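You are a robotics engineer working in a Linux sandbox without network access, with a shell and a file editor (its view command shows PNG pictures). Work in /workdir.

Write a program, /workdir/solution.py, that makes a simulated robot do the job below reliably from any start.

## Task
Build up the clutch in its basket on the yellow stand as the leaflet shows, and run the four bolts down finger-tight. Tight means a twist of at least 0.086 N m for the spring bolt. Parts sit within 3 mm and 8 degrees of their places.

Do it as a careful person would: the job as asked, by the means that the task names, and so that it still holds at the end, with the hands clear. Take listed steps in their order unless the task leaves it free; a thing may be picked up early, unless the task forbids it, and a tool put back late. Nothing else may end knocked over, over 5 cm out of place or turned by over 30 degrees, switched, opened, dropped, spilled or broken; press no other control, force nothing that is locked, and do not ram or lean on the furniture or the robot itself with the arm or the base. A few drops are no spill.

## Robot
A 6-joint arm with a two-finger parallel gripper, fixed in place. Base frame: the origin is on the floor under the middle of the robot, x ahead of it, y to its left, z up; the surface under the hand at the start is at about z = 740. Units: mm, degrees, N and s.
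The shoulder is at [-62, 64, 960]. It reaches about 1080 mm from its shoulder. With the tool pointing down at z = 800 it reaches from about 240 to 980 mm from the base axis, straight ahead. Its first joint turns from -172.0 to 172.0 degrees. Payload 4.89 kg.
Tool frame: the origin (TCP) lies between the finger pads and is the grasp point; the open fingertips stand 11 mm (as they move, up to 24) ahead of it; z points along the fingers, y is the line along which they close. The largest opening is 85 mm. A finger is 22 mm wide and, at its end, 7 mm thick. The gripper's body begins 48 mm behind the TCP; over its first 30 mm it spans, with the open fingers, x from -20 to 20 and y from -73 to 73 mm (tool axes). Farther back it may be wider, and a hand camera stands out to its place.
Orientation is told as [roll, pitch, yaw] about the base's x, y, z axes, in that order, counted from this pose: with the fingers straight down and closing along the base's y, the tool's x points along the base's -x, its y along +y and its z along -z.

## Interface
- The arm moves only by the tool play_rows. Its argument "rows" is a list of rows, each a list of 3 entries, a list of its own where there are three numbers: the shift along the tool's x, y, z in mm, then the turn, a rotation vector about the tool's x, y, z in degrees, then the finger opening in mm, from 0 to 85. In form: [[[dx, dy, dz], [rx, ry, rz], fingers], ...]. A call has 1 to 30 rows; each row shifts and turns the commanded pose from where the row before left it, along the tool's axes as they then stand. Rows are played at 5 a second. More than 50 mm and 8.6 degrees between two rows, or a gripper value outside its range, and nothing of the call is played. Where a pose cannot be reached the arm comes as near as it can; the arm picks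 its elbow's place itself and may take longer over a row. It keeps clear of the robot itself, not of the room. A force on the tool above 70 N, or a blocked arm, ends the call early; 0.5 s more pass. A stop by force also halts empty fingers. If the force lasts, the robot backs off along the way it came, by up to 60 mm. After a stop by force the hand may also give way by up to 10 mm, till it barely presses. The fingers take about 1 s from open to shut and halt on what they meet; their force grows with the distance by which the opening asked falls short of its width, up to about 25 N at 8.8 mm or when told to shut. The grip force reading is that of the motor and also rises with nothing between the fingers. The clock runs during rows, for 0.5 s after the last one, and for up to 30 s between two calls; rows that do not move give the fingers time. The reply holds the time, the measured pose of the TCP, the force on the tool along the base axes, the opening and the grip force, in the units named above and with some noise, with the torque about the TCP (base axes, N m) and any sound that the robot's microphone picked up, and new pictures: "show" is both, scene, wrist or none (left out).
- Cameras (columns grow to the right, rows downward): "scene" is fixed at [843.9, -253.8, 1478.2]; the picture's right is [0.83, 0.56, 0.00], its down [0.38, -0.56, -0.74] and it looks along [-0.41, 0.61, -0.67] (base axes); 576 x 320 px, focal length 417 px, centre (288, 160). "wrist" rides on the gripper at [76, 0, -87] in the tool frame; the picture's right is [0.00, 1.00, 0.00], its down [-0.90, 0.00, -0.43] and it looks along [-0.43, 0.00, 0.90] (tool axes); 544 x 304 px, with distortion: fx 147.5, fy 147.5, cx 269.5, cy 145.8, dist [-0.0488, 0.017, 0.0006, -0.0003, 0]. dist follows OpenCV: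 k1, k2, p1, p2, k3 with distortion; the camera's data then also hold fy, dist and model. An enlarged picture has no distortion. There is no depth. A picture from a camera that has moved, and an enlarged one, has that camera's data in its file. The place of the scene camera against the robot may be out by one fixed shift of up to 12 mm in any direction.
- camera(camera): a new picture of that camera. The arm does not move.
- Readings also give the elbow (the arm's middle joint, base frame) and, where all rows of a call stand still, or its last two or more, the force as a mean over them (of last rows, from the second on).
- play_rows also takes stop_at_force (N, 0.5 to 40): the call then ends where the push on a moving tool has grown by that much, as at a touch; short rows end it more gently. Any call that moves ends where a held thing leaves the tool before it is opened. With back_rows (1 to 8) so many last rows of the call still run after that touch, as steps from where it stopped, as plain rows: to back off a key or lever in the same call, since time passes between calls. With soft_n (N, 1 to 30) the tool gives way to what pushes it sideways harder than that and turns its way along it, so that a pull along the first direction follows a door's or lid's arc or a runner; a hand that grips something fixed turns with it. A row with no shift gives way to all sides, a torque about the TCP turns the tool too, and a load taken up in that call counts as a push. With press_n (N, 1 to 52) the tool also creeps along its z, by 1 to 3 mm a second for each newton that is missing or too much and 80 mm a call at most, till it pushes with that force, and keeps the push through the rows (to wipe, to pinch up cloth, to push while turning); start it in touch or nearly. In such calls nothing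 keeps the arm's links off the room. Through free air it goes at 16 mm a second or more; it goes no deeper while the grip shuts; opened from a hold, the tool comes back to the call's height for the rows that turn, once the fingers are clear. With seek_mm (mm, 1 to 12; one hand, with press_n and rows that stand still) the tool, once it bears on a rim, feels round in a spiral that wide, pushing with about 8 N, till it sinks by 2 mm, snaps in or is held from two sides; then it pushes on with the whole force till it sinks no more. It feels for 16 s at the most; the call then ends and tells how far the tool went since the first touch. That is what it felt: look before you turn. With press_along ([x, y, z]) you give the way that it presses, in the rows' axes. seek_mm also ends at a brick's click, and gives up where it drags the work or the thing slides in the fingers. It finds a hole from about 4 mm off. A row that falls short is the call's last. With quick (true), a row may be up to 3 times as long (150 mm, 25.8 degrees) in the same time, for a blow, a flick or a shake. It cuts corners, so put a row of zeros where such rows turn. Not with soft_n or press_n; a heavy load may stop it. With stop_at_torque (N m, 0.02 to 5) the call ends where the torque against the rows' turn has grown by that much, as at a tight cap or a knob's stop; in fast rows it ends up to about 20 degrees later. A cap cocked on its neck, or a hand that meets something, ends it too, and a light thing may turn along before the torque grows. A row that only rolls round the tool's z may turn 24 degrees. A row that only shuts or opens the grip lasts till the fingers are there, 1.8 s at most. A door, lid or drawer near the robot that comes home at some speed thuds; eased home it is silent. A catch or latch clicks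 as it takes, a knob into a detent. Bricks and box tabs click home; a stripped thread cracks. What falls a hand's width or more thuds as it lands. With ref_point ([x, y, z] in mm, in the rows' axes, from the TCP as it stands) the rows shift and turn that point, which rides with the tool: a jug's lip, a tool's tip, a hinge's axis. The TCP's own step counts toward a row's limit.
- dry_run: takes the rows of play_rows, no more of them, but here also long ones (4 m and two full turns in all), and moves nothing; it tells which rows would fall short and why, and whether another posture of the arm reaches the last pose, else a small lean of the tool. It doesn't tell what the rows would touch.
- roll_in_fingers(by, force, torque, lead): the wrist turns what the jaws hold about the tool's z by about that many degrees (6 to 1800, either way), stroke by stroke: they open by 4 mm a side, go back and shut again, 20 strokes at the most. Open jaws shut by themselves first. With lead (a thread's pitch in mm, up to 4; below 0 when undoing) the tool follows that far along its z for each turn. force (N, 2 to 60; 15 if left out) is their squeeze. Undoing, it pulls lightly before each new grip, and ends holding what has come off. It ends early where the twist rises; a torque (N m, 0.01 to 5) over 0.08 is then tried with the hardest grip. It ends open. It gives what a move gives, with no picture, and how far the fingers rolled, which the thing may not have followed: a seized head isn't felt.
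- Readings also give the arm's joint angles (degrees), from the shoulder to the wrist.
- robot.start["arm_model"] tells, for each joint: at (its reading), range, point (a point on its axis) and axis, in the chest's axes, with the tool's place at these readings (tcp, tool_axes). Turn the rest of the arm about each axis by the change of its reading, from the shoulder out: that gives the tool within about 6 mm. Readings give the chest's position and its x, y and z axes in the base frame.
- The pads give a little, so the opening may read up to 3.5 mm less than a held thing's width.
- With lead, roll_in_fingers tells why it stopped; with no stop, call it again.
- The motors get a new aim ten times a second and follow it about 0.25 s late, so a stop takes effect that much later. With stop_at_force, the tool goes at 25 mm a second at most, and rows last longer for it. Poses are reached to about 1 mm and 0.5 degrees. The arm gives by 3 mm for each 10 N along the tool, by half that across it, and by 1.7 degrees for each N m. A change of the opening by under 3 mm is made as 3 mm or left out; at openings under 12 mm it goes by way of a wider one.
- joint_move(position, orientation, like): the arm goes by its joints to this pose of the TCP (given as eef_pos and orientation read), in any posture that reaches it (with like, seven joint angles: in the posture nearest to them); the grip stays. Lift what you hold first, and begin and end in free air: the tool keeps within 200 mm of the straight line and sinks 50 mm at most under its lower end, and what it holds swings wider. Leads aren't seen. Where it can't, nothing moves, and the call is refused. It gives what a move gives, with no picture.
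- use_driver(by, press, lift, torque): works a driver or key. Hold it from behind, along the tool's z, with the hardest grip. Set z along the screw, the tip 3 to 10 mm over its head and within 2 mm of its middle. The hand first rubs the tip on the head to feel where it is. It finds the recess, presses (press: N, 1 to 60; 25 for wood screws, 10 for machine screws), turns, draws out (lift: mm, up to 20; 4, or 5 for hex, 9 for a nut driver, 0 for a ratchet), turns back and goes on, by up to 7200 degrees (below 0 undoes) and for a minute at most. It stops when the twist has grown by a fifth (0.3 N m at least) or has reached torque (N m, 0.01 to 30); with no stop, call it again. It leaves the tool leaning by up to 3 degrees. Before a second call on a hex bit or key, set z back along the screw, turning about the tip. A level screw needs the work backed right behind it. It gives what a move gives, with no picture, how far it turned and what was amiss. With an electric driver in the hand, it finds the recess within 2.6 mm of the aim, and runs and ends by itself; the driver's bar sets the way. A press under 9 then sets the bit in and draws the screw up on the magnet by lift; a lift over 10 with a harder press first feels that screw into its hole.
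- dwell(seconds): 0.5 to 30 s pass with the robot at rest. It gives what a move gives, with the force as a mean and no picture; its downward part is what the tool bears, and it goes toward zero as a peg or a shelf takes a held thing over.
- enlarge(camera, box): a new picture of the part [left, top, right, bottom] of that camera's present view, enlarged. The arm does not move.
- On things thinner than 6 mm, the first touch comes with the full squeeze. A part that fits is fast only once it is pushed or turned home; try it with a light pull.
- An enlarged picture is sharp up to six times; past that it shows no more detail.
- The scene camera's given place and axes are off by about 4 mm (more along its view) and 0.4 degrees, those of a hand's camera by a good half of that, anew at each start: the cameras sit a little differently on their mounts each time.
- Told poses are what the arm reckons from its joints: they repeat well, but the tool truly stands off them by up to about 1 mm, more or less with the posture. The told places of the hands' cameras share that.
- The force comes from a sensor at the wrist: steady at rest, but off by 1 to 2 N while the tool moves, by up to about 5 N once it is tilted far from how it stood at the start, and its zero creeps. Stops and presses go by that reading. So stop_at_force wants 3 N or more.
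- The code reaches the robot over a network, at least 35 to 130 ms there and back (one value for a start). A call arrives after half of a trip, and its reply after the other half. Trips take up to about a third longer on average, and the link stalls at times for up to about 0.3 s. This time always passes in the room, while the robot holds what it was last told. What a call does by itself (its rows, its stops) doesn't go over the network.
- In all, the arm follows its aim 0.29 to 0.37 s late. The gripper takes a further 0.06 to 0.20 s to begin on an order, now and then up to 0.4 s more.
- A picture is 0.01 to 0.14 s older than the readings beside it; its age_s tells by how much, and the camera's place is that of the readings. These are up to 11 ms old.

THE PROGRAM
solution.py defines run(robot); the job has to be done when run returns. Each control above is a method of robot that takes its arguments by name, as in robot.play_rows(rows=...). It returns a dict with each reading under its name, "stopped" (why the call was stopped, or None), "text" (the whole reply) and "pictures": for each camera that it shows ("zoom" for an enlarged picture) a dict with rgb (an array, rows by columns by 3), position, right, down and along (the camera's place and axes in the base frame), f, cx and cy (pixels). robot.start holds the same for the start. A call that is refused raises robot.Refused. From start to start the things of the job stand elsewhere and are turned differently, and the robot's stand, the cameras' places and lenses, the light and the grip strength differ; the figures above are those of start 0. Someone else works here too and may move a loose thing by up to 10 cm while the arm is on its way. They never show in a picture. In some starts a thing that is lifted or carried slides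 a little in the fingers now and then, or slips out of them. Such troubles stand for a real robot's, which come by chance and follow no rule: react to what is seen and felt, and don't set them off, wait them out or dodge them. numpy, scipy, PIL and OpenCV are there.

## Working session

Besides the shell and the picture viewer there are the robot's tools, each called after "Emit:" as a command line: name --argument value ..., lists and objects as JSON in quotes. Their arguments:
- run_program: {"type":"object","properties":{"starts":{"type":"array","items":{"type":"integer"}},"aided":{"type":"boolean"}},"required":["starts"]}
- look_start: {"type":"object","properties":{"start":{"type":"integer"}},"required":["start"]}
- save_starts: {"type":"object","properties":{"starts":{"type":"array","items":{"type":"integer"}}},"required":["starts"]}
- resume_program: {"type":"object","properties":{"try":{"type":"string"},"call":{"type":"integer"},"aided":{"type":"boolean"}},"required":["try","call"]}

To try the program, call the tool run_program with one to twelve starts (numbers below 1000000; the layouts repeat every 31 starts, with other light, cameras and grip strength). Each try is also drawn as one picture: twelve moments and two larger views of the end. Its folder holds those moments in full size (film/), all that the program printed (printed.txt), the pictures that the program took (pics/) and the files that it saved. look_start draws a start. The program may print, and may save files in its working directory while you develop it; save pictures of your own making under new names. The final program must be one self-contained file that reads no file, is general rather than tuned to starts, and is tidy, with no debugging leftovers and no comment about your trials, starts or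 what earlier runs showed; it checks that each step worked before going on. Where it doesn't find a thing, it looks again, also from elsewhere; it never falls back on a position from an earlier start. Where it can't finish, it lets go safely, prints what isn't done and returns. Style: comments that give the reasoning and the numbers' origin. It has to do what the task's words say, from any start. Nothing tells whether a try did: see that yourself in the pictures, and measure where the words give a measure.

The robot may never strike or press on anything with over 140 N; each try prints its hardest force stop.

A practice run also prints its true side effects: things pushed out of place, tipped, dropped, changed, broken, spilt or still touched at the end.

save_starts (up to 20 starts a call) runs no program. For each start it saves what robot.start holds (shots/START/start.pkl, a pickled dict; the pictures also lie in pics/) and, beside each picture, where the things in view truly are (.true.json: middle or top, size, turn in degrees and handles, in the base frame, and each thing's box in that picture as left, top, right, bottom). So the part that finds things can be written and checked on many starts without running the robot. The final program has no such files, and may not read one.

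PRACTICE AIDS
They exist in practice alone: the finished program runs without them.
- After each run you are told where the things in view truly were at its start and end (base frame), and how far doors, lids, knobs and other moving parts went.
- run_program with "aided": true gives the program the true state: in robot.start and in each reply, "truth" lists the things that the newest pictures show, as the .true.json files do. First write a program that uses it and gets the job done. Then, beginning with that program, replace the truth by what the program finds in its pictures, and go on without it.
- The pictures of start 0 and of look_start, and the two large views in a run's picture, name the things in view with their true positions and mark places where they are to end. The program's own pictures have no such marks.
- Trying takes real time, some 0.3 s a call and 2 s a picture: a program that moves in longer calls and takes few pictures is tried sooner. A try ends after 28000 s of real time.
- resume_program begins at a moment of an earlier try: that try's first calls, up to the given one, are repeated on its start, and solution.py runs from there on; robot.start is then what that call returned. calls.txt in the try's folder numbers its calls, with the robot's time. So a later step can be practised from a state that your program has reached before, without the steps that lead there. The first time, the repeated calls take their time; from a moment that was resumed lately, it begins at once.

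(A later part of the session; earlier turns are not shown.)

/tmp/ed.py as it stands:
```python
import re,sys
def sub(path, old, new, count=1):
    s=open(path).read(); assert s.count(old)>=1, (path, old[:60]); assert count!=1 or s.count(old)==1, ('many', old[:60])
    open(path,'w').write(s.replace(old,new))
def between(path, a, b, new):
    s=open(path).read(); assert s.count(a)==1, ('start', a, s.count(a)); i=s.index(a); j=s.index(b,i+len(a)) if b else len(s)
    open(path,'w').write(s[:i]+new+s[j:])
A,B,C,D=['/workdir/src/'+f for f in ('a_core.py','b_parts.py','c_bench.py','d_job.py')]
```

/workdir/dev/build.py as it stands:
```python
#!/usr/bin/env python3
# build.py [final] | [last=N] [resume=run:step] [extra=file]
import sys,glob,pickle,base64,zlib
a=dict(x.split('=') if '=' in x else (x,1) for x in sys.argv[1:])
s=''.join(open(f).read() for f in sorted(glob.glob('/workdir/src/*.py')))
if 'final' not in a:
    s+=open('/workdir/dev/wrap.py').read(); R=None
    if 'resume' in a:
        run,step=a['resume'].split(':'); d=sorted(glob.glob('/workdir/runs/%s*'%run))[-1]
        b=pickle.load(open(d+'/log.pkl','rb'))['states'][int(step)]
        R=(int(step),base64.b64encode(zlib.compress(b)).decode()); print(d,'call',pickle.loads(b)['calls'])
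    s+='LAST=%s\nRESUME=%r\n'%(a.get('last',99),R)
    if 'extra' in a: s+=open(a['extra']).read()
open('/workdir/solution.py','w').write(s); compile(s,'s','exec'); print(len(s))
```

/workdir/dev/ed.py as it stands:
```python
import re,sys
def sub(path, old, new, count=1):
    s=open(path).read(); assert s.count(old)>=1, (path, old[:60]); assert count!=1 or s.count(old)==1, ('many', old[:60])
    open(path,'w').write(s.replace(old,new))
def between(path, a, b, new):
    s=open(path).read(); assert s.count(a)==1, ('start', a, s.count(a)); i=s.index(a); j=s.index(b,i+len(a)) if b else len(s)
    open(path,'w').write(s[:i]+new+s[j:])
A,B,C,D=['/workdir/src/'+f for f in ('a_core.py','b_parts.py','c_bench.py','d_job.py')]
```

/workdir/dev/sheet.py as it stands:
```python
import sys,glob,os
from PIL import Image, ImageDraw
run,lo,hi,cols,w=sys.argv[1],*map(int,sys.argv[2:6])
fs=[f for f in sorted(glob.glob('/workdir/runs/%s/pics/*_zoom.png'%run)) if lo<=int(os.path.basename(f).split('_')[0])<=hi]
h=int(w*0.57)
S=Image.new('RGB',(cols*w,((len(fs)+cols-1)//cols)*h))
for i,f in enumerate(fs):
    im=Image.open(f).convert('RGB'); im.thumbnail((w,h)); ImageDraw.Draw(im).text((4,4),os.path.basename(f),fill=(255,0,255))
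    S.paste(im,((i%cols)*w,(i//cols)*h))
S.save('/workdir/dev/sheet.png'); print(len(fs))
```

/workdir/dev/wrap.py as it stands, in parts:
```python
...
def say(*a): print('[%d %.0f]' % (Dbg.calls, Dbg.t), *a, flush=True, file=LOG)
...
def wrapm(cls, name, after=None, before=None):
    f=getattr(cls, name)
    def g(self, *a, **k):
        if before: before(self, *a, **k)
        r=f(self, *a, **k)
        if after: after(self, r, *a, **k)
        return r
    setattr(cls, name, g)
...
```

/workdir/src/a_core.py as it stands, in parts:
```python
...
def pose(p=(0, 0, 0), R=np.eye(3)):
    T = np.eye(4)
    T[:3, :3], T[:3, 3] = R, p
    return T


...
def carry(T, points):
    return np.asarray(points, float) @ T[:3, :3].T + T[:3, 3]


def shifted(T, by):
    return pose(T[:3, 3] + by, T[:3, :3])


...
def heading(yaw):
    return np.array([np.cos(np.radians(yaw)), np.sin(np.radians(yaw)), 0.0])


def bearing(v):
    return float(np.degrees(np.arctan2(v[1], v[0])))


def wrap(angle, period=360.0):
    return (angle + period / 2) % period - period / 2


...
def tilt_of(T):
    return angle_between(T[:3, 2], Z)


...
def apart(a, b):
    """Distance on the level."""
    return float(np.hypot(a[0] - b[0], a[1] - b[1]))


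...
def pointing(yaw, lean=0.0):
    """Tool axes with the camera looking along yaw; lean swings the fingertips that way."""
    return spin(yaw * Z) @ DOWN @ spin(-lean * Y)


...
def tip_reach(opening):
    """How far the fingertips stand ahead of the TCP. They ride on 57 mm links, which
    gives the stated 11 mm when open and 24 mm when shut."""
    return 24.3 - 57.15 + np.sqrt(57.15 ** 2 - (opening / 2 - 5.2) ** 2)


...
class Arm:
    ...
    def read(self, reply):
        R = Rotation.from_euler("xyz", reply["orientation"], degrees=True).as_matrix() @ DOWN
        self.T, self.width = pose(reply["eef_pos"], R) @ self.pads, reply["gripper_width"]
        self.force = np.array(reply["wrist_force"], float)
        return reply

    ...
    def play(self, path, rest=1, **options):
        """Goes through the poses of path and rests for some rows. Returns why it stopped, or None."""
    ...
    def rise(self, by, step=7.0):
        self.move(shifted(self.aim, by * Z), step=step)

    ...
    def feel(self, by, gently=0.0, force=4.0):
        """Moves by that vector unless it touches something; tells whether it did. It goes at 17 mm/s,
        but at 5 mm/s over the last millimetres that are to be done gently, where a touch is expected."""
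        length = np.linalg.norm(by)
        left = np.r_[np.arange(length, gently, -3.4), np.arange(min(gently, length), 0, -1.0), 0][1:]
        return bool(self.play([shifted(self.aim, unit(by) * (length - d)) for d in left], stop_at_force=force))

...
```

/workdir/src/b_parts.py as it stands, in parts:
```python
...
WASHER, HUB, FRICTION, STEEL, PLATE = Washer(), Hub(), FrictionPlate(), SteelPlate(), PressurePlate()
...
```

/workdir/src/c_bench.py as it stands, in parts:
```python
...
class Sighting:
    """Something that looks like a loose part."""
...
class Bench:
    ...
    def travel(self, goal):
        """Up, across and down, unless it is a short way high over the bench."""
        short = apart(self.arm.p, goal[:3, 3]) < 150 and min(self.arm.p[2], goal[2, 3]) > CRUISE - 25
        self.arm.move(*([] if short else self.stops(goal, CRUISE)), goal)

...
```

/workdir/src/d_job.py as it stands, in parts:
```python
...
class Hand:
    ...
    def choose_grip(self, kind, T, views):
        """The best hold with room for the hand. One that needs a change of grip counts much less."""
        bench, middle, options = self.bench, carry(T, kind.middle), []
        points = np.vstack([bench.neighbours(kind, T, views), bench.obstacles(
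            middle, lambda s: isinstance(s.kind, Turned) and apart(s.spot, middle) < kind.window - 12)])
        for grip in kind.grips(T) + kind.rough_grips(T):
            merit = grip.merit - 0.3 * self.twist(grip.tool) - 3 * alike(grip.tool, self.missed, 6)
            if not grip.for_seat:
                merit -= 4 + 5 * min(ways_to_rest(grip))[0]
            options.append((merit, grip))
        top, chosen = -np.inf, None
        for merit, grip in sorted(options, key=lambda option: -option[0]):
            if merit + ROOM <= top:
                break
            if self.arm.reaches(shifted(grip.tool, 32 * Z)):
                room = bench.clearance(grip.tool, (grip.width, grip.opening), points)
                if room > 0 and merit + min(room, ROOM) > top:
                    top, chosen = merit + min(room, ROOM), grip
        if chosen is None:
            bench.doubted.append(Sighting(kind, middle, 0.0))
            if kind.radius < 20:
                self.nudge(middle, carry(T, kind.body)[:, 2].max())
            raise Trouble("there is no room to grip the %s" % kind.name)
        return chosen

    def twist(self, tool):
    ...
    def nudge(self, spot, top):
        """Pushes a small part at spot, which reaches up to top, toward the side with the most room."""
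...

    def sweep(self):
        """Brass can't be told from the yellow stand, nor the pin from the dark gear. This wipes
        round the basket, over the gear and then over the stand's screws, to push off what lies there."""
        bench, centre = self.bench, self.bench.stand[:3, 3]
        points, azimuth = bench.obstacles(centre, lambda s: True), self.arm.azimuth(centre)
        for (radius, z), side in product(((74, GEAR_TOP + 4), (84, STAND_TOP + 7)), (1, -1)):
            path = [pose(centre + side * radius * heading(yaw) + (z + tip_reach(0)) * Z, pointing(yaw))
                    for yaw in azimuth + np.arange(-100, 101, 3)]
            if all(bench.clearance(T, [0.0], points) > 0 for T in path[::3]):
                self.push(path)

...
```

```bash
cd /workdir && sed -n 1,200p runs/042_start100/log.txt | cut -c1-170 | sed -n 8,40p; python3 dev/sheet.py 042_start100 60 100 4 400
```

```text
[37 73]  grip yaw 60 lean -0 w38.0 seat True merit 2.0 H [ 0.   0.  20.6] askew 0
[45 90]  picked w37.5
[47 94]   in hand moved [-1.06 -0.2  -0.23] [ 0.1 -0.8 -0.1] share 0.93 at [363.9 442.7 810.4] TRUE [364.0, 444.0, 811.0] y-25.0 t0 z[810.0, 812.0]
[47 94]   aim off [-0.33 -0.29  0.  ] share 0.92
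[47 94] FAULT thrust washer aside
[47 94]   by [ 27.77 -20.88   0.  ]
[50 99] TROUBLE the part slipped out of the fingers (injected) | last best ('[364.  442.7 809.4] y-51.1 t0.9', np.float64(0.93))
[59 112]  widelocate thrust washer [364. 443.] -> [392.  422.1 765.7] y0.0 t0.6 mid [392.  422.1 766.7] 0.98 TRUE [392.0, 423.0, 767.0] y-22.0 t0 z[766.0, 768.0]
[59 112]  searched clutch thrust washer (array([392., 422., 768.]), np.float64(0.98)) TRUE [392.0, 423.0, 767.0] y-22.0 t0 z[766.0, 768.0]
[65 122]  locate thrust washer [392. 422.] -> [392.1 422.4 766.2] y0.2 t1.3 mid [392.1 422.4 767.2] 0.87 TRUE [392.0, 423.0, 767.0] y-22.0 t0 z[766.0, 768.0]
[65 122] TROUBLE there is no room to grip the thrust washer | last best ('[392.1 422.4 766.2] y0.2 t1.3', np.float64(0.87))
[71 133]  FOLLOWED stand [364.  443.  739.7] y-6.3 t0.0
[77 142]  widelocate thrust washer [364. 443.] -> [392.3 421.8 765.4] y0.0 t0.1 mid [392.3 421.8 766.4] 0.95 TRUE [392.0, 423.0, 767.0] y-22.0 t0 z[766.0, 768.0]
[77 142]  searched clutch thrust washer (array([392., 422., 767.]), np.float64(0.38)) TRUE [392.0, 423.0, 767.0] y-22.0 t0 z[766.0, 768.0]
[83 152]  locate thrust washer [392. 422.] -> [392.2 422.3 765.9] y0.0 t0.7 mid [392.3 422.3 766.9] 0.82 TRUE [392.0, 423.0, 767.0] y-22.0 t0 z[766.0, 768.0]
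[83 152] TROUBLE there is no room to grip the thrust washer | last best ('[392.2 422.3 765.9] y0.0 t0.7', np.float64(0.82))
[91 166]  widelocate thrust washer [364. 443.] -> [392.2 421.9 765.5] y0.0 t0.5 mid [392.2 421.9 766.5] 0.98 TRUE [392.0, 423.0, 767.0] y-22.0 t0 z[766.0, 768.0]
[91 166]  searched clutch thrust washer None TRUE [392.0, 423.0, 767.0] y-22.0 t0 z[766.0, 768.0]
[103 187] survey thru(177,295 0.64) hub(117,199 0.41) fric(27,353 0.96) fric(37,505 0.91) fric(187,495 0.76) stee(709,364 0.96) stee(709,515 0.76) pres(587,498 1.05) spri
[109 198]  locate thrust washer [178. 295.] -> [174.4 298.  760.8] y0.0 t1.9 mid [174.4 298.  761.8] 0.40 TRUE [392.0, 423.0, 767.0] y-22.0 t0 z[766.0, 768.0]
[109 198] TROUBLE no thrust washer is where one was seen | last best ('[174.4 298.  760.8] y0.0 t1.9', np.float64(0.4))
[123 250] survey thru(586,500 0.62) hub(176,300 0.80) fric(36,504 0.84) fric(188,495 0.84) fric(26,354 0.72) stee(707,514 1.00) stee(707,362 0.89) spri(462,480 0.95) spri
[130 267]  locate thrust washer [586. 500.] -> [587.  499.1 770.3] y0.1 t5.4 mid [587.  499.2 771.3] 0.37 TRUE [392.0, 423.0, 767.0] y-22.0 t0 z[766.0, 768.0]
[130 267] TROUBLE no thrust washer is where one was seen | last best ('[587.  499.1 770.3] y0.1 t5.4', np.float64(0.37))
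[136 305]  FOLLOWED stand [364.  443.  739.7] y-6.3 t0.0
[142 314]  widelocate thrust washer [364. 443.] -> [392.1 421.9 765.3] y0.0 t1.1 mid [392.1 421.9 766.3] 0.98 TRUE [392.0, 423.0, 767.0] y-22.0 t0 z[766.0, 768.0]
[142 314]  searched clutch thrust washer None TRUE [392.0, 423.0, 767.0] y-22.0 t0 z[766.0, 768.0]
[154 336] survey thru(699,268 0.59) hub(177,296 1.03) fric(27,354 0.92) fric(37,504 0.87) fric(185,496 0.72) stee(707,363 0.96) stee(707,515 0.71) pres(587,497 0.95) spri
[160 347]  locate thrust washer [699. 268.] -> [697.7 319.6 755.4] y0.1 t34.5 mid [697.9 320.1 756.2] 0.29 TRUE [392.0, 423.0, 767.0] y-22.0 t0 z[766.0, 768.0]
[160 347] TROUBLE no thrust washer is where one was seen | last best ('[697.7 319.6 755.4] y0.1 t34.5', np.float64(0.29))
[168 390]  widelocate thrust washer [364. 443.] -> [392.3 421.9 765.5] y0.0 t0.8 mid [392.2 422.  766.5] 0.98 TRUE [392.0, 423.0, 767.0] y-22.0 t0 z[766.0, 768.0]
[168 390]  searched clutch thrust washer None TRUE [392.0, 423.0, 767.0] y-22.0 t0 z[766.0, 768.0]
[180 412] survey thru(107,425 0.66) hub(177,298 0.94) fric(186,495 0.94) fric(27,353 0.85) fric(37,505 0.82) stee(707,363 0.98) stee(708,514 0.98) pres(587,498 1.06) spri
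13
```

View /workdir/dev/sheet.png

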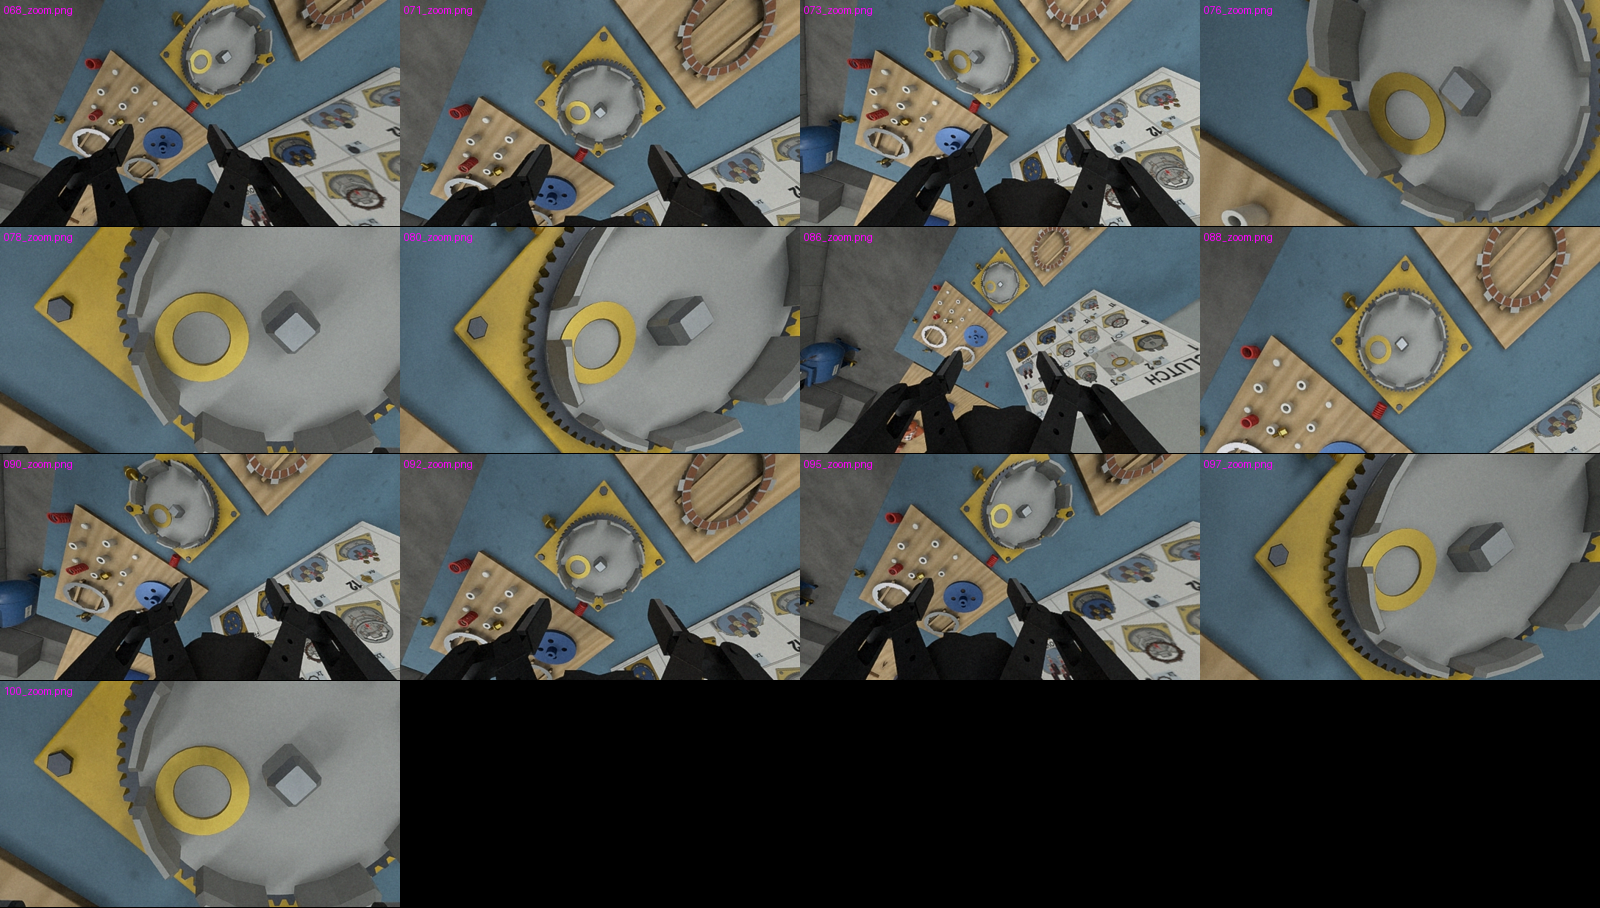

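```bash
cd /workdir && python3 - <<'E'
exec(open('/workdir/dev/ed.py').read())
sub(D,'''            bench.doubted.append(Sighting(kind, middle, 0.0))
            if kind.radius < 20:
                self.nudge(middle, carry(T, kind.body)[:, 2].max())
''','''            bench.doubted.append(Sighting(kind, middle, 0.0))
            if kind is WASHER and tilt_of(T) < 10 and apart(middle, bench.stand[:3, 3]) < 40:
                self.draw_in(middle)
            elif kind.radius < 20:
                self.nudge(middle, carry(T, kind.body)[:, 2].max())
''')
sub(D,'''    def sweep(self):
''','''    def draw_in(self, spot):
        """A washer that lies flat against the basket's wall leaves the hand no room. The fingertips
        press on its face, either side of its hole, and draw it up to the shaft, 29 mm from the axis."""
        arm, centre = self.arm, self.bench.stand[:3, 3]
        azimuth, inward = arm.azimuth(spot), heading(bearing(centre - spot))
        R = pointing(azimuth + wrap(bearing(inward) - azimuth, 180))
        arm.opening = 23.0
        self.bench.travel(pose(spot + 5 * inward + (tip_reach(23) + 32) * Z, R))      # 5 mm in, to clear the wall
        if arm.feel(-35 * Z, gently=10):
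            start = shifted(arm.T, -1.5 * Z)      # a push of 5 N
            way = np.linspace(0, apart(spot, centre) - 28, 8)
            arm.play([start] + [shifted(start, by * inward) for by in way], stop_at_force=20)
            self.bench.doubted = []
        arm.rise(40, step=12)

    def sweep(self):
''')
E
cat >> dev/x_drop.py <<'E'
wrapm(Hand, 'draw_in', lambda s, r, spot: say(' DREW from', spot.round(1), 'r %.1f' % apart(spot, s.bench.stand[:3,3])))
TRIES=12
E
python3 dev/build.py last=3 extra=dev/x_drop.py
```

```text
120857
```

Emit:
run_program --starts '[139,100,101,104]' --aided true

```text
start 139: the program ran to its end; ended at 563 s after 301 calls; force stops 1, the hardest at 70 N; side effects: none; picture: runs/043_start139/film.png
truly, at the start (base frame, mm): clutch basket middle [379.0, 412.0, 766.0], turned 2.0 degrees; thrust washer middle [94.0, 385.0, 758.0], turned 3.0 degrees; clutch hub middle [200.0, 304.0, 772.0], turned -111.0 degrees; friction plate middle [23.0, 306.0, 758.0], turned 3.0 degrees; steel plate middle [707.0, 315.0, 758.0], turned 0.0 degrees; friction plate middle [15.0, 456.0, 758.0], turned 3.0 degrees; steel plate middle [707.0, 465.0, 758.0], turned 0.0 degrees; friction plate middle [165.0, 464.0, 758.0], turned 3.0 degrees; pressure plate middle [557.0, 465.0, 760.0], turned 0.0 degrees; lifter pin middle [786.0, 444.0, 751.0], turned -105.0 degrees; clutch spring middle [613.0, 384.0, 761.0], turned -32.0 degrees; clutch spring middle [503.0, 250.0, 761.0], turned -173.0 degrees; clutch spring middle [493.0, 294.0, 761.0], turned 57.0 degrees; clutch spring middle [556.0, 283.0, 761.0], turned -49.0 degrees; spring bolt middle [605.0, 315.0, 764.0], turned 0.0 degrees; spring bolt middle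 [749.0, 237.0, 751.0], turned -90.0 degrees
truly, at the end (base frame, mm): clutch basket middle [379.0, 412.0, 766.0], turned 2.0 degrees; thrust washer middle [344.0, 412.0, 767.0], turned -134.0 degrees; clutch hub middle [200.0, 304.0, 772.0], turned -111.0 degrees; friction plate middle [23.0, 306.0, 758.0], turned 3.0 degrees; steel plate middle [707.0, 315.0, 758.0], turned 0.0 degrees; friction plate middle [15.0, 456.0, 758.0], turned 3.0 degrees; steel plate middle [707.0, 465.0, 758.0], turned 0.0 degrees; friction plate middle [165.0, 464.0, 758.0], turned 3.0 degrees; pressure plate middle [557.0, 465.0, 760.0], turned 0.0 degrees; lifter pin middle [786.0, 444.0, 751.0], turned -105.0 degrees; clutch spring middle [613.0, 384.0, 761.0], turned -32.0 degrees; clutch spring middle [503.0, 250.0, 761.0], turned -173.0 degrees; clutch spring middle [493.0, 294.0, 761.0], turned 57.0 degrees; clutch spring middle [556.0, 283.0, 761.0], turned -49.0 degrees; spring bolt middle [605.0, 315.0, 764.0], turned 0.0 degrees; spring bolt middle [749.0, 237.0, 751.0], turned -90.0 degrees
Stopped: the part slipped out of the fingers (injected). Not done: fit the thrust washer.

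start 100: the program ran to its end; ended at 552 s after 289 calls; force stops 0; side effects: none; picture: runs/043_start100/film.png
truly, at the start (base frame, mm): clutch basket middle [363.0, 444.0, 766.0], turned -96.0 degrees; thrust washer middle [106.0, 426.0, 758.0], turned -4.0 degrees; clutch hub middle [177.0, 297.0, 772.0], turned -155.0 degrees; friction plate middle [27.0, 355.0, 758.0], turned -4.0 degrees; steel plate middle [707.0, 365.0, 758.0], turned 0.0 degrees; friction plate middle [36.0, 505.0, 758.0], turned -4.0 degrees; steel plate middle [707.0, 515.0, 758.0], turned 0.0 degrees; friction plate middle [186.0, 496.0, 758.0], turned -4.0 degrees; pressure plate middle [587.0, 500.0, 760.0], turned 86.0 degrees; lifter pin middle [781.0, 385.0, 760.0], turned -166.0 degrees; clutch spring middle [794.0, 724.0, 752.0], turned -112.0 degrees; clutch spring middle [463.0, 481.0, 748.0], turned 100.0 degrees; clutch spring middle [522.0, 280.0, 752.0], turned 154.0 degrees; clutch spring middle [616.0, 331.0, 761.0], turned 81.0 degrees; spring bolt middle [604.0, 378.0, 759.0], turned -148.0 degrees; spring bolt middle [808.0, 364.0, 750.0], turned -2.0 degrees
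truly, at the end (base frame, mm): clutch basket middle [363.0, 444.0, 766.0], turned -96.0 degrees; thrust washer middle [364.0, 444.0, 767.0], turned -175.0 degrees; clutch hub middle [177.0, 297.0, 772.0], turned -155.0 degrees; friction plate middle [27.0, 355.0, 758.0], turned -4.0 degrees; steel plate middle [707.0, 365.0, 758.0], turned 0.0 degrees; friction plate middle [36.0, 505.0, 758.0], turned -4.0 degrees; steel plate middle [707.0, 515.0, 758.0], turned 0.0 degrees; friction plate middle [186.0, 496.0, 758.0], turned -4.0 degrees; pressure plate middle [587.0, 500.0, 760.0], turned 86.0 degrees; lifter pin middle [781.0, 385.0, 760.0], turned -166.0 degrees; clutch spring middle [794.0, 724.0, 752.0], turned -112.0 degrees; clutch spring middle [463.0, 481.0, 748.0], turned 100.0 degrees; clutch spring middle [522.0, 280.0, 752.0], turned 154.0 degrees; clutch spring middle [616.0, 331.0, 761.0], turned 81.0 degrees; spring bolt middle [604.0, 378.0, 759.0], turned -148.0 degrees; spring bolt middle [808.0, 364.0, 750.0], turned -2.0 degrees

start 101: the program ran to its end; ended at 646 s after 324 calls; force stops 0; side effects: none; picture: runs/043_start101/film.png
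truly, at the start (base frame, mm): clutch basket middle [46.0, 633.0, 766.0], turned 46.0 degrees; thrust washer middle [-123.0, 417.0, 758.0], turned 37.0 degrees; clutch hub middle [21.0, 409.0, 772.0], turned -43.0 degrees; friction plate middle [-138.0, 312.0, 758.0], turned 37.0 degrees; steel plate middle [356.0, 789.0, 758.0], turned 35.0 degrees; friction plate middle [-228.0, 432.0, 758.0], turned 37.0 degrees; steel plate middle [269.0, 911.0, 758.0], turned 35.0 degrees; friction plate middle [-108.0, 522.0, 758.0], turned 37.0 degrees; pressure plate middle [171.0, 832.0, 760.0], turned 38.0 degrees; lifter pin middle [254.0, 693.0, 756.0], turned -56.0 degrees; clutch spring middle [429.0, 850.0, 748.0], turned -56.0 degrees; clutch spring middle [150.0, 564.0, 752.0], turned 80.0 degrees; clutch spring middle [133.0, 522.0, 752.0], turned 107.0 degrees; clutch spring middle [329.0, 696.0, 761.0], turned 68.0 degrees; spring bolt middle [259.0, 752.0, 759.0], turned 180.0 degrees; spring bolt middle [321.0, 636.0, 750.0], turned 170.0 degrees
truly, at the end (base frame, mm): clutch basket middle [46.0, 633.0, 766.0], turned 46.0 degrees; thrust washer middle [47.0, 634.0, 767.0], turned -55.0 degrees; clutch hub middle [21.0, 409.0, 772.0], turned -43.0 degrees; friction plate middle [-138.0, 312.0, 758.0], turned 37.0 degrees; steel plate middle [356.0, 789.0, 758.0], turned 36.0 degrees; friction plate middle [-228.0, 432.0, 758.0], turned 37.0 degrees; steel plate middle [269.0, 911.0, 758.0], turned 35.0 degrees; friction plate middle [-108.0, 522.0, 758.0], turned 37.0 degrees; pressure plate middle [171.0, 832.0, 760.0], turned 38.0 degrees; lifter pin middle [254.0, 693.0, 756.0], turned -56.0 degrees; clutch spring middle [429.0, 850.0, 748.0],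 turned -56.0 degrees; clutch spring middle [150.0, 564.0, 752.0], turned 80.0 degrees; clutch spring middle [133.0, 522.0, 752.0], turned 107.0 degrees; clutch spring middle [329.0, 696.0, 761.0], turned 68.0 degrees; spring bolt middle [291.0, 754.0, 757.0], turned -80.0 degrees; spring bolt middle [321.0, 636.0, 750.0], turned 170.0 degrees

start 104: the program ran to its end; ended at 411 s after 197 calls; force stops 0; side effects: none; picture: runs/043_start104/film.png
truly, at the start (base frame, mm): clutch basket middle [415.0, 464.0, 766.0], turned 6.0 degrees; thrust washer middle [150.0, 437.0, 758.0], turned 2.0 degrees; clutch hub middle [233.0, 311.0, 772.0], turned 25.0 degrees; friction plate middle [78.0, 359.0, 758.0], turned 2.0 degrees; steel plate middle [761.0, 375.0, 758.0], turned 1.0 degrees; friction plate middle [72.0, 509.0, 758.0], turned 2.0 degrees; steel plate middle [758.0, 525.0, 758.0], turned 1.0 degrees; friction plate middle [222.0, 515.0, 758.0], turned 2.0 degrees; pressure plate middle [622.0, 516.0, 760.0], turned 89.0 degrees; lifter pin middle [839.0, 420.0, 751.0], turned 26.0 degrees; clutch spring middle [734.0, 277.0, 748.0], turned -154.0 degrees; clutch spring middle [442.0, 612.0, 752.0], turned -13.0 degrees; clutch spring middle [512.0, 514.0, 748.0], turned -176.0 degrees; clutch spring middle [611.0, 283.0, 752.0], turned -60.0 degrees; spring bolt middle [633.0, 365.0, 759.0], turned -29.0 degrees; spring bolt middle [686.0, 366.0, 759.0], turned -63.0 degrees
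truly, at the end (base frame, mm): clutch basket middle [415.0, 464.0, 766.0], turned 6.0 degrees; thrust washer middle [416.0, 463.0, 767.0], turned 41.0 degrees; clutch hub middle [233.0, 311.0, 772.0], turned 25.0 degrees; friction plate middle [78.0, 359.0, 758.0], turned 2.0 degrees; steel plate middle [761.0, 375.0, 758.0], turned 1.0 degrees; friction plate middle [72.0, 509.0, 758.0], turned 2.0 degrees; steel plate middle [758.0, 525.0, 758.0], turned 1.0 degrees; friction plate middle [222.0, 515.0, 758.0], turned 2.0 degrees; pressure plate middle [622.0, 516.0, 760.0], turned 89.0 degrees; lifter pin middle [839.0, 420.0, 751.0], turned 26.0 degrees; clutch spring middle [734.0, 277.0, 748.0], turned -154.0 degrees; clutch spring middle [442.0, 612.0, 752.0], turned -13.0 degrees; clutch spring middle [512.0, 514.0, 748.0], turned -176.0 degrees; clutch spring middle [611.0, 283.0, 752.0], turned -60.0 degrees; spring bolt middle [633.0, 365.0, 759.0], turned -29.0 degrees; spring bolt middle [686.0, 366.0, 759.0], turned -63.0 degrees
```

```bash
cd /workdir && cp dev/final_v2.py solution.py; for r in runs/043_*; do echo == $r; grep -E "STOP|TROUBLE|shut|picked|confirmed|DREW| locate" $r/log.txt | sed 's/| last best.*//; s/y[-0-9.]* t\([0-9.]*\) mid \[[^]]*\]/t\1/' | cut -c1-150; done
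```

```text
== runs/043_start100
[37 71]  locate thrust washer [108. 424.] -> [106.8 425.  756.6] t0.7 0.90 TRUE [106.0, 426.0, 758.0] y-4.0 t0 z[757.0, 759.0]
[45 87]  picked w37.5
[50 97] TROUBLE the part slipped out of the fingers (injected) 
[65 119]  locate thrust washer [389. 421.] -> [388.6 421.  765.7] t0.8 0.87 TRUE [388.0, 422.0, 767.0] y-29.0 t0 z[766.0, 768.0]
[69 135]  DREW from [388.6 421.  767.7] r 33.0
[69 135] TROUBLE there is no room to grip the thrust washer 
[87 163]  locate thrust washer [386. 423.] -> [386.3 423.  765.7] t1.6 0.83 TRUE [385.0, 424.0, 767.0] y-29.0 t0 z[766.0, 768.0]
[93 179] STOPPED stopped in row 1: the held thing left the tool; the commande [380.8, 427.6, 790.3] of 1 since pick 91.8
[93 179] TROUBLE the part slipped out of the fingers 
[107 202]  locate thrust washer [384. 421.] -> [384.4 421.2 765.4] t1.9 0.80 TRUE [384.0, 422.0, 767.0] y-30.0 t0 z[766.0, 768.0]
[113 218]    shut [0.5 0.6 3.2] -> [ 0.1 -0.1  5.3] 37.5
[114 220] STOPPED stopped in row 8: the held thing left the tool; the commande [379.3, 426.4, 810.5] of 8 since pick 132.8
[114 220] TROUBLE the part slipped out of the fingers 
[128 243]  locate thrust washer [381. 418.] -> [381.6 418.3 765.8] t0.7 0.85 TRUE [381.0, 419.0, 767.0] y-31.0 t0 z[766.0, 768.0]
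[133 257]    shut [0.9 0.5 1.2] -> [ 0.  -0.2  3.2] 37.5
[134 259]  picked w37.3
[135 261] STOPPED stopped in row 5: the held thing left the tool; the commande [376.1, 428.1, 823.2] of 19 since pick 1.7
[135 261] TROUBLE the part slipped out of the fingers 
[153 289]  locate thrust washer [381. 419.] -> [381.4 419.  765.7] t0.5 0.88 TRUE [381.0, 420.0, 767.0] y-28.0 t0 z[766.0, 768.0]
[158 303]    shut [ 1.3 -0.3  0.5] -> [ 0.1 -0.2  2.7] 37.3
[159 305]  picked w37.3
[164 314] TROUBLE the part slipped out of the fingers (injected) 
[179 336]  locate thrust washer [396. 441.] -> [396.3 441.4 765.7] t0.3 0.87 TRUE [396.0, 442.0, 767.0] y-106.0 t0 z[766.0, 768.0]
[183 352]  DREW from [396.3 441.4 767.7] r 32.4
[183 352] TROUBLE there is no room to grip the thrust washer 
[197 373]  locate thrust washer [395. 441.] -> [394.8 441.7 766. ] t1.1 0.87 TRUE [394.0, 442.0, 767.0] y-106.0 t0 z[766.0, 768.0]
[202 386]    shut [ 0.2 -0.4  0.5] -> [-0.1 -1.2  2.9] 37.3
[203 388]  picked w37.3
[208 397] TROUBLE the part slipped out of the fingers (injected) 
[227 425]  locate thrust washer [395. 430.] -> [394.9 430.1 765.8] t0.7 0.84 TRUE [394.0, 431.0, 767.0] y-52.0 t0 z[766.0, 768.0]
[231 441]  DREW from [394.9 430.1 767.8] r 33.5
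[231 441] TROUBLE there is no room to grip the thrust washer 
[245 462]  locate thrust washer [391. 432.] -> [391.6 432.1 765.8] t0.5 0.78 TRUE [391.0, 433.0, 767.0] y-52.0 t0 z[766.0, 768.0]
[251 478] STOPPED stopped in row 1: the held thing left the tool; the commande [385.6, 434.8, 790.6] of 1 since pick 89.9
[251 478] TROUBLE the part slipped out of the fingers 
[252 478] STOPPED stopped in row 1: the held thing left the tool; the commande [385.6, 434.8, 790.6] of 3 since pick 90.5
[252 478] TROUBLE the part slipped out of the fingers 
[270 507]  locate thrust washer [392. 435.] -> [392.3 435.8 765.8] t0.0 0.87 TRUE [392.0, 436.0, 767.0] y-48.0 t0 z[766.0, 768.0]
[275 522]    shut [0.3 0.7 1.1] -> [0.4 0.6 2.5] 37.3
[276 524]  picked w37.3
[288 550]  confirmed thrust washer [364.1 442.9 767.4] y-7.3 t0.3 0.92 off [ 0.1 -0.   1.8] TRUE [364.0, 444.0, 767.0] y-175.0 t0 z[766.0, 768.0]
== runs/043_start101
[37 71]  locate thrust washer [-123.  419.] -> [-123.   418.5  757. ] t0.4 0.85 TRUE [-123.0, 417.0, 758.0] y37.0 t0 z[757.0, 759.0]
[45 87]  picked w37.7
[50 97] TROUBLE the part slipped out of the fingers (injected) 
[65 119]  locate thrust washer [ 16. 623.] -> [ 15.1 623.6 766.2] t0.7 0.85 TRUE [15.0, 622.0, 767.0] y31.0 t0 z[766.0, 768.0]
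[69 135]  DREW from [ 15.1 623.6 768.2] r 33.0
[69 135] TROUBLE there is no room to grip the thrust washer 
[87 162]  locate thrust washer [ 18. 624.] -> [ 18.1 625.  766.3] t0.5 0.81 TRUE [18.0, 623.0, 767.0] y31.0 t0 z[766.0, 768.0]
[93 177]    shut [0. 0. 1.] -> [-0.7  1.5  6.4] 31.9
[94 178] TROUBLE the fingers did not close on the thrust washer 
[108 201]  locate thrust washer [ 19. 622.] -> [ 18.7 622.6 766.1] t0.4 0.87 TRUE [19.0, 621.0, 767.0] y29.0 t0 z[766.0, 768.0]
[113 216] STOPPED stopped in row 1: the held thing left the tool; the commande [24.2, 626.9, 790.8] of 1 since pick 129.0
[113 216] TROUBLE the part slipped out of the fingers 
[127 240]  locate thrust washer [ 17. 627.] -> [ 16.5 627.4 765.9] t0.7 0.86 TRUE [16.0, 626.0, 767.0] y29.0 t0 z[766.0, 768.0]
[132 254] STOPPED stopped in row 1: the held thing left the tool; the commande [23.9, 628.2, 791.0] of 1 since pick 167.1
[132 254] TROUBLE the part slipped out of the fingers 
[150 282]  locate thrust washer [ 17. 625.] -> [ 17.2 625.3 765.9] t0.6 0.82 TRUE [17.0, 624.0, 767.0] y28.0 t0 z[766.0, 768.0]
[155 297]    shut [-0.3 -0.4  4.2] -> [-1.   1.   6.6] 37.2
[156 299]  picked w37.2
[161 309] TROUBLE the part slipped out of the fingers (injected) 
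[176 331]  locate thrust washer [ 73. 624.] -> [ 73.  624.6 765.9] t0.4 0.83 TRUE [73.0, 623.0, 767.0] y-76.0 t0 z[766.0, 768.0]
[183 348]    shut [0.3 0.3 2.6] -> [-0.6 -0.3  5.5] 37.7
[184 350] STOPPED stopped in row 4: the held thing left the tool; the commande [65.6, 627.0, 800.3] of 8 since pick 50.3
[184 350] TROUBLE the part slipped out of the fingers 
[198 372]  locate thrust washer [ 73. 623.] -> [ 73.  623.9 766.3] t1.1 0.87 TRUE [73.0, 622.0, 767.0] y-75.0 t0 z[766.0, 768.0]
[203 387]    shut [0.  0.1 3.7] -> [-0.7 -0.7  6. ] 37.2
[204 389]  picked w37.2
[209 398] TROUBLE the part slipped out of the fingers (injected) 
[228 426]  locate thrust washer [ 78. 625.] -> [ 78.  625.8 766. ] t0.5 0.78 TRUE [78.0, 624.0, 767.0] y-146.0 t0 z[766.0, 768.0]
[232 443]  DREW from [ 78.  625.8 768. ] r 33.2
[232 443] TROUBLE there is no room to grip the thrust washer 
[246 466]  locate thrust washer [ 74. 626.] -> [ 74.1 626.7 766. ] t0.4 0.83 TRUE [74.0, 625.0, 767.0] y-146.0 t0 z[766.0, 768.0]
[253 483] STOPPED stopped in row 1: the held thing left the tool; the commande [67.3, 629.6, 790.7] of 1 since pick 93.8
[253 483] TROUBLE the part slipped out of the fingers 
[267 506]  locate thrust washer [ 75. 630.] -> [ 75. 630. 766.] t0.7 0.85 TRUE [75.0, 628.0, 767.0] y-145.0 t0 z[766.0, 768.0]
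[274 524] STOPPED stopped in row 1: the held thing left the tool; the commande [68.4, 629.7, 789.1] of 1 since pick 135.3
[274 524] TROUBLE the part slipped out of the fingers 
[304 602]  locate thrust washer [305. 813.] -> [305.3 814.  756. ] t21.0 0.73 TRUE [304.0, 812.0, 757.0] y-15.0 t24 z[748.0, 767.0]
[310 616]    shut [0.9 0.2 0.9] -> [1.2 0.6 3.6] 37.2
[311 619]  picked w37.2
[323 644]  confirmed thrust washer [ 46.9 635.1 767.1] y43.5 t0.3 0.93 off [ 0.7 -0.4  1.2] TRUE [47.0, 634.0, 767.0] y-55.0 t0 z[766.0, 768.0]
== runs/043_start104
[37 73]  locate thrust washer [151. 436.] -> [149.9 435.6 757.7] t1.5 0.85 TRUE [150.0, 437.0, 758.0] y2.0 t0 z[757.0, 759.0]
[44 89]  picked w37.1
[49 99] TROUBLE the part slipped out of the fingers (injected) 
[76 172]  locate thrust washer [551. 610.] -> [548.1 621.3 740.7] t0.2 0.85 TRUE [549.0, 622.0, 741.0] y36.0 t0 z[740.0, 742.0]
[82 190]    shut [0.2 0.  0.8] -> [-0.8 -1.1  7.6] 32.0
[83 192] TROUBLE the fingers did not close on the thrust washer 
[107 236]  locate thrust washer [542. 616.] -> [548.1 621.2 740.8] t0.3 0.83 TRUE [549.0, 622.0, 741.0] y36.0 t0 z[740.0, 742.0]
[114 251]    shut [ 0.7 -0.4  0.6] -> [-0.8 -1.6  4.8] 37.6
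[115 252] STOPPED stopped in row 3: the held thing left the tool; the commande [547.7, 621.0, 772.1] of 8 since pick 163.2
[115 252] TROUBLE the part slipped out of the fingers 
[135 291]  locate thrust washer [551. 607.] -> [551.  622.9 741.1] t0.2 0.88 TRUE [551.0, 624.0, 741.0] y38.0 t0 z[740.0, 742.0]
[141 306] STOPPED stopped in row 1: the held thing left the tool; the commande [551.0, 622.7, 765.3] of 1 since pick 216.8
[141 306] TROUBLE the part slipped out of the fingers 
[161 345]  locate thrust washer [551. 616.] -> [554.4 624.8 740.4] t0.4 0.82 TRUE [554.0, 626.0, 741.0] y39.0 t0 z[740.0, 742.0]
[167 361]    shut [0.3 0.  2.9] -> [ 0.2 -0.1  5.3] 38.1
[168 363]  picked w38.1
[173 373] TROUBLE the part slipped out of the fingers (injected) 
[192 401]  locate thrust washer [416. 462.] -> [416.  462.4 766.3] t1.7 0.75 TRUE [416.0, 463.0, 767.0] y41.0 t0 z[766.0, 768.0]
[196 409]  confirmed thrust washer [415.7 462.2 767.4] y4.7 t0.7 0.89 off [ 0.3 -0.9  1.1] TRUE [416.0, 463.0, 767.0] y41.0 t0 z[766.0, 768.0]
== runs/043_start139
[37 72]  locate thrust washer [ 97. 384.] -> [ 95.1 384.1 756.9] t0.2 0.84 TRUE [94.0, 385.0, 758.0] y3.0 t0 z[757.0, 759.0]
[44 86]  picked w37.3
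[49 95] TROUBLE the part slipped out of the fingers (injected) 
[64 116]  locate thrust washer [380. 441.] -> [379.7 441.1 766.1] t1.1 0.83 TRUE [379.0, 443.0, 767.0] y-7.0 t0 z[766.0, 768.0]
[71 131]    shut [-0.2  0.2  0.7] -> [0.3 0.4 2.5] 37.5
[72 133]  picked w37.5
[77 141] TROUBLE the part slipped out of the fingers (injected) 
[96 168]  locate thrust washer [373. 442.] -> [372.6 442.9 766.1] t0.6 0.80 TRUE [372.0, 445.0, 767.0] y-57.0 t0 z[766.0, 768.0]
[100 184]  DREW from [372.6 442.9 768.1] r 33.5
[100 184] TROUBLE there is no room to grip the thrust washer 
[114 206]  locate thrust washer [374. 439.] -> [374.4 439.4 766.2] t0.6 0.85 TRUE [373.0, 441.0, 767.0] y-57.0 t0 z[766.0, 768.0]
[121 222] STOPPED stopped in row 1: the held thing left the tool; the commande [375.7, 432.3, 791.4] of 1 since pick 88.4
[121 222] TROUBLE the part slipped out of the fingers 
[135 243]  locate thrust washer [376. 440.] -> [375.8 439.8 766.1] t1.7 0.85 TRUE [375.0, 442.0, 767.0] y-58.0 t0 z[766.0, 768.0]
[142 260]    shut [-1.   0.7  2.8] -> [ 0.5 -0.7  8.9] 36.8
[143 261] STOPPED stopped in row 3: the held thing left the tool; the commande [377.8, 433.5, 795.6] of 8 since pick 128.3
[143 261] TROUBLE the part slipped out of the fingers 
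[161 290]  locate thrust washer [375. 439.] -> [374.8 439.6 766. ] t1.8 0.84 TRUE [374.0, 441.0, 767.0] y-59.0 t0 z[766.0, 768.0]
[167 306] STOPPED stopped in row 1: the held thing left the tool; the commande [377.9, 433.1, 790.8] of 1 since pick 172.9
[167 306] TROUBLE the part slipped out of the fingers 
[181 329]  locate thrust washer [373. 439.] -> [373.  439.5 765.8] t1.0 0.85 TRUE [372.0, 441.0, 767.0] y-60.0 t0 z[766.0, 768.0]
[188 346] STOPPED stopped in row 1: the held thing left the tool; the commande [375.1, 432.7, 791.1] of 1 since pick 212.6
[188 346] TROUBLE the part slipped out of the fingers 
[202 368]  locate thrust washer [370. 439.] -> [369.7 438.7 766.1] t2.0 0.86 TRUE [369.0, 440.0, 767.0] y-60.0 t0 z[766.0, 768.0]
[206 384]  DREW from [369.7 438.7 768.1] r 30.4
[206 384] TROUBLE there is no room to grip the thrust washer 
[224 411]  locate thrust washer [370. 437.] -> [370.2 437.2 766. ] t0.8 0.86 TRUE [369.0, 439.0, 767.0] y-60.0 t0 z[766.0, 768.0]
[229 425] STOPPED stopped in row 1: the held thing left the tool; the commande [373.1, 430.3, 790.8] of 1 since pick 292.0
[229 425] TROUBLE the part slipped out of the fingers 
[243 448]  locate thrust washer [368. 437.] -> [368.  437.1 766. ] t0.6 0.82 TRUE [367.0, 439.0, 767.0] y-61.0 t0 z[766.0, 768.0]
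[248 462] STOPPED stopped in row 1: the force on the tool passed its limit at  [370.2, 430.3, 791.4] of 1 since pick 329.3
[248 462] STOPS 1, the hardest at 70 N stopped in row 1: the force on the tool passed its limit at 70 N (the readings are from after the stop); the co
[248 462]    shut [-0.2  1.2  2.2] -> [0.  0.6 5.4] 30.8
[249 464] TROUBLE the fingers did not close on the thrust washer 
[263 486]  locate thrust washer [370. 438.] -> [370.2 438.2 766.1] t0.3 0.84 TRUE [369.0, 440.0, 767.0] y-59.0 t0 z[766.0, 768.0]
[268 501] STOPPED stopped in row 1: the held thing left the tool; the commande [372.6, 431.5, 790.9] of 1 since pick 367.8
[268 501] TROUBLE the part slipped out of the fingers 
[286 530]  locate thrust washer [368. 438.] -> [367.7 437.8 765.9] t1.8 0.81 TRUE [367.0, 440.0, 767.0] y-60.0 t0 z[766.0, 768.0]
[291 544]    shut [-0.5  0.1  2.2] -> [-1.4  0.1  6.1] 38.0
[292 546]  picked w38.0
[297 556] TROUBLE the part slipped out of the fingers (injected) 
```

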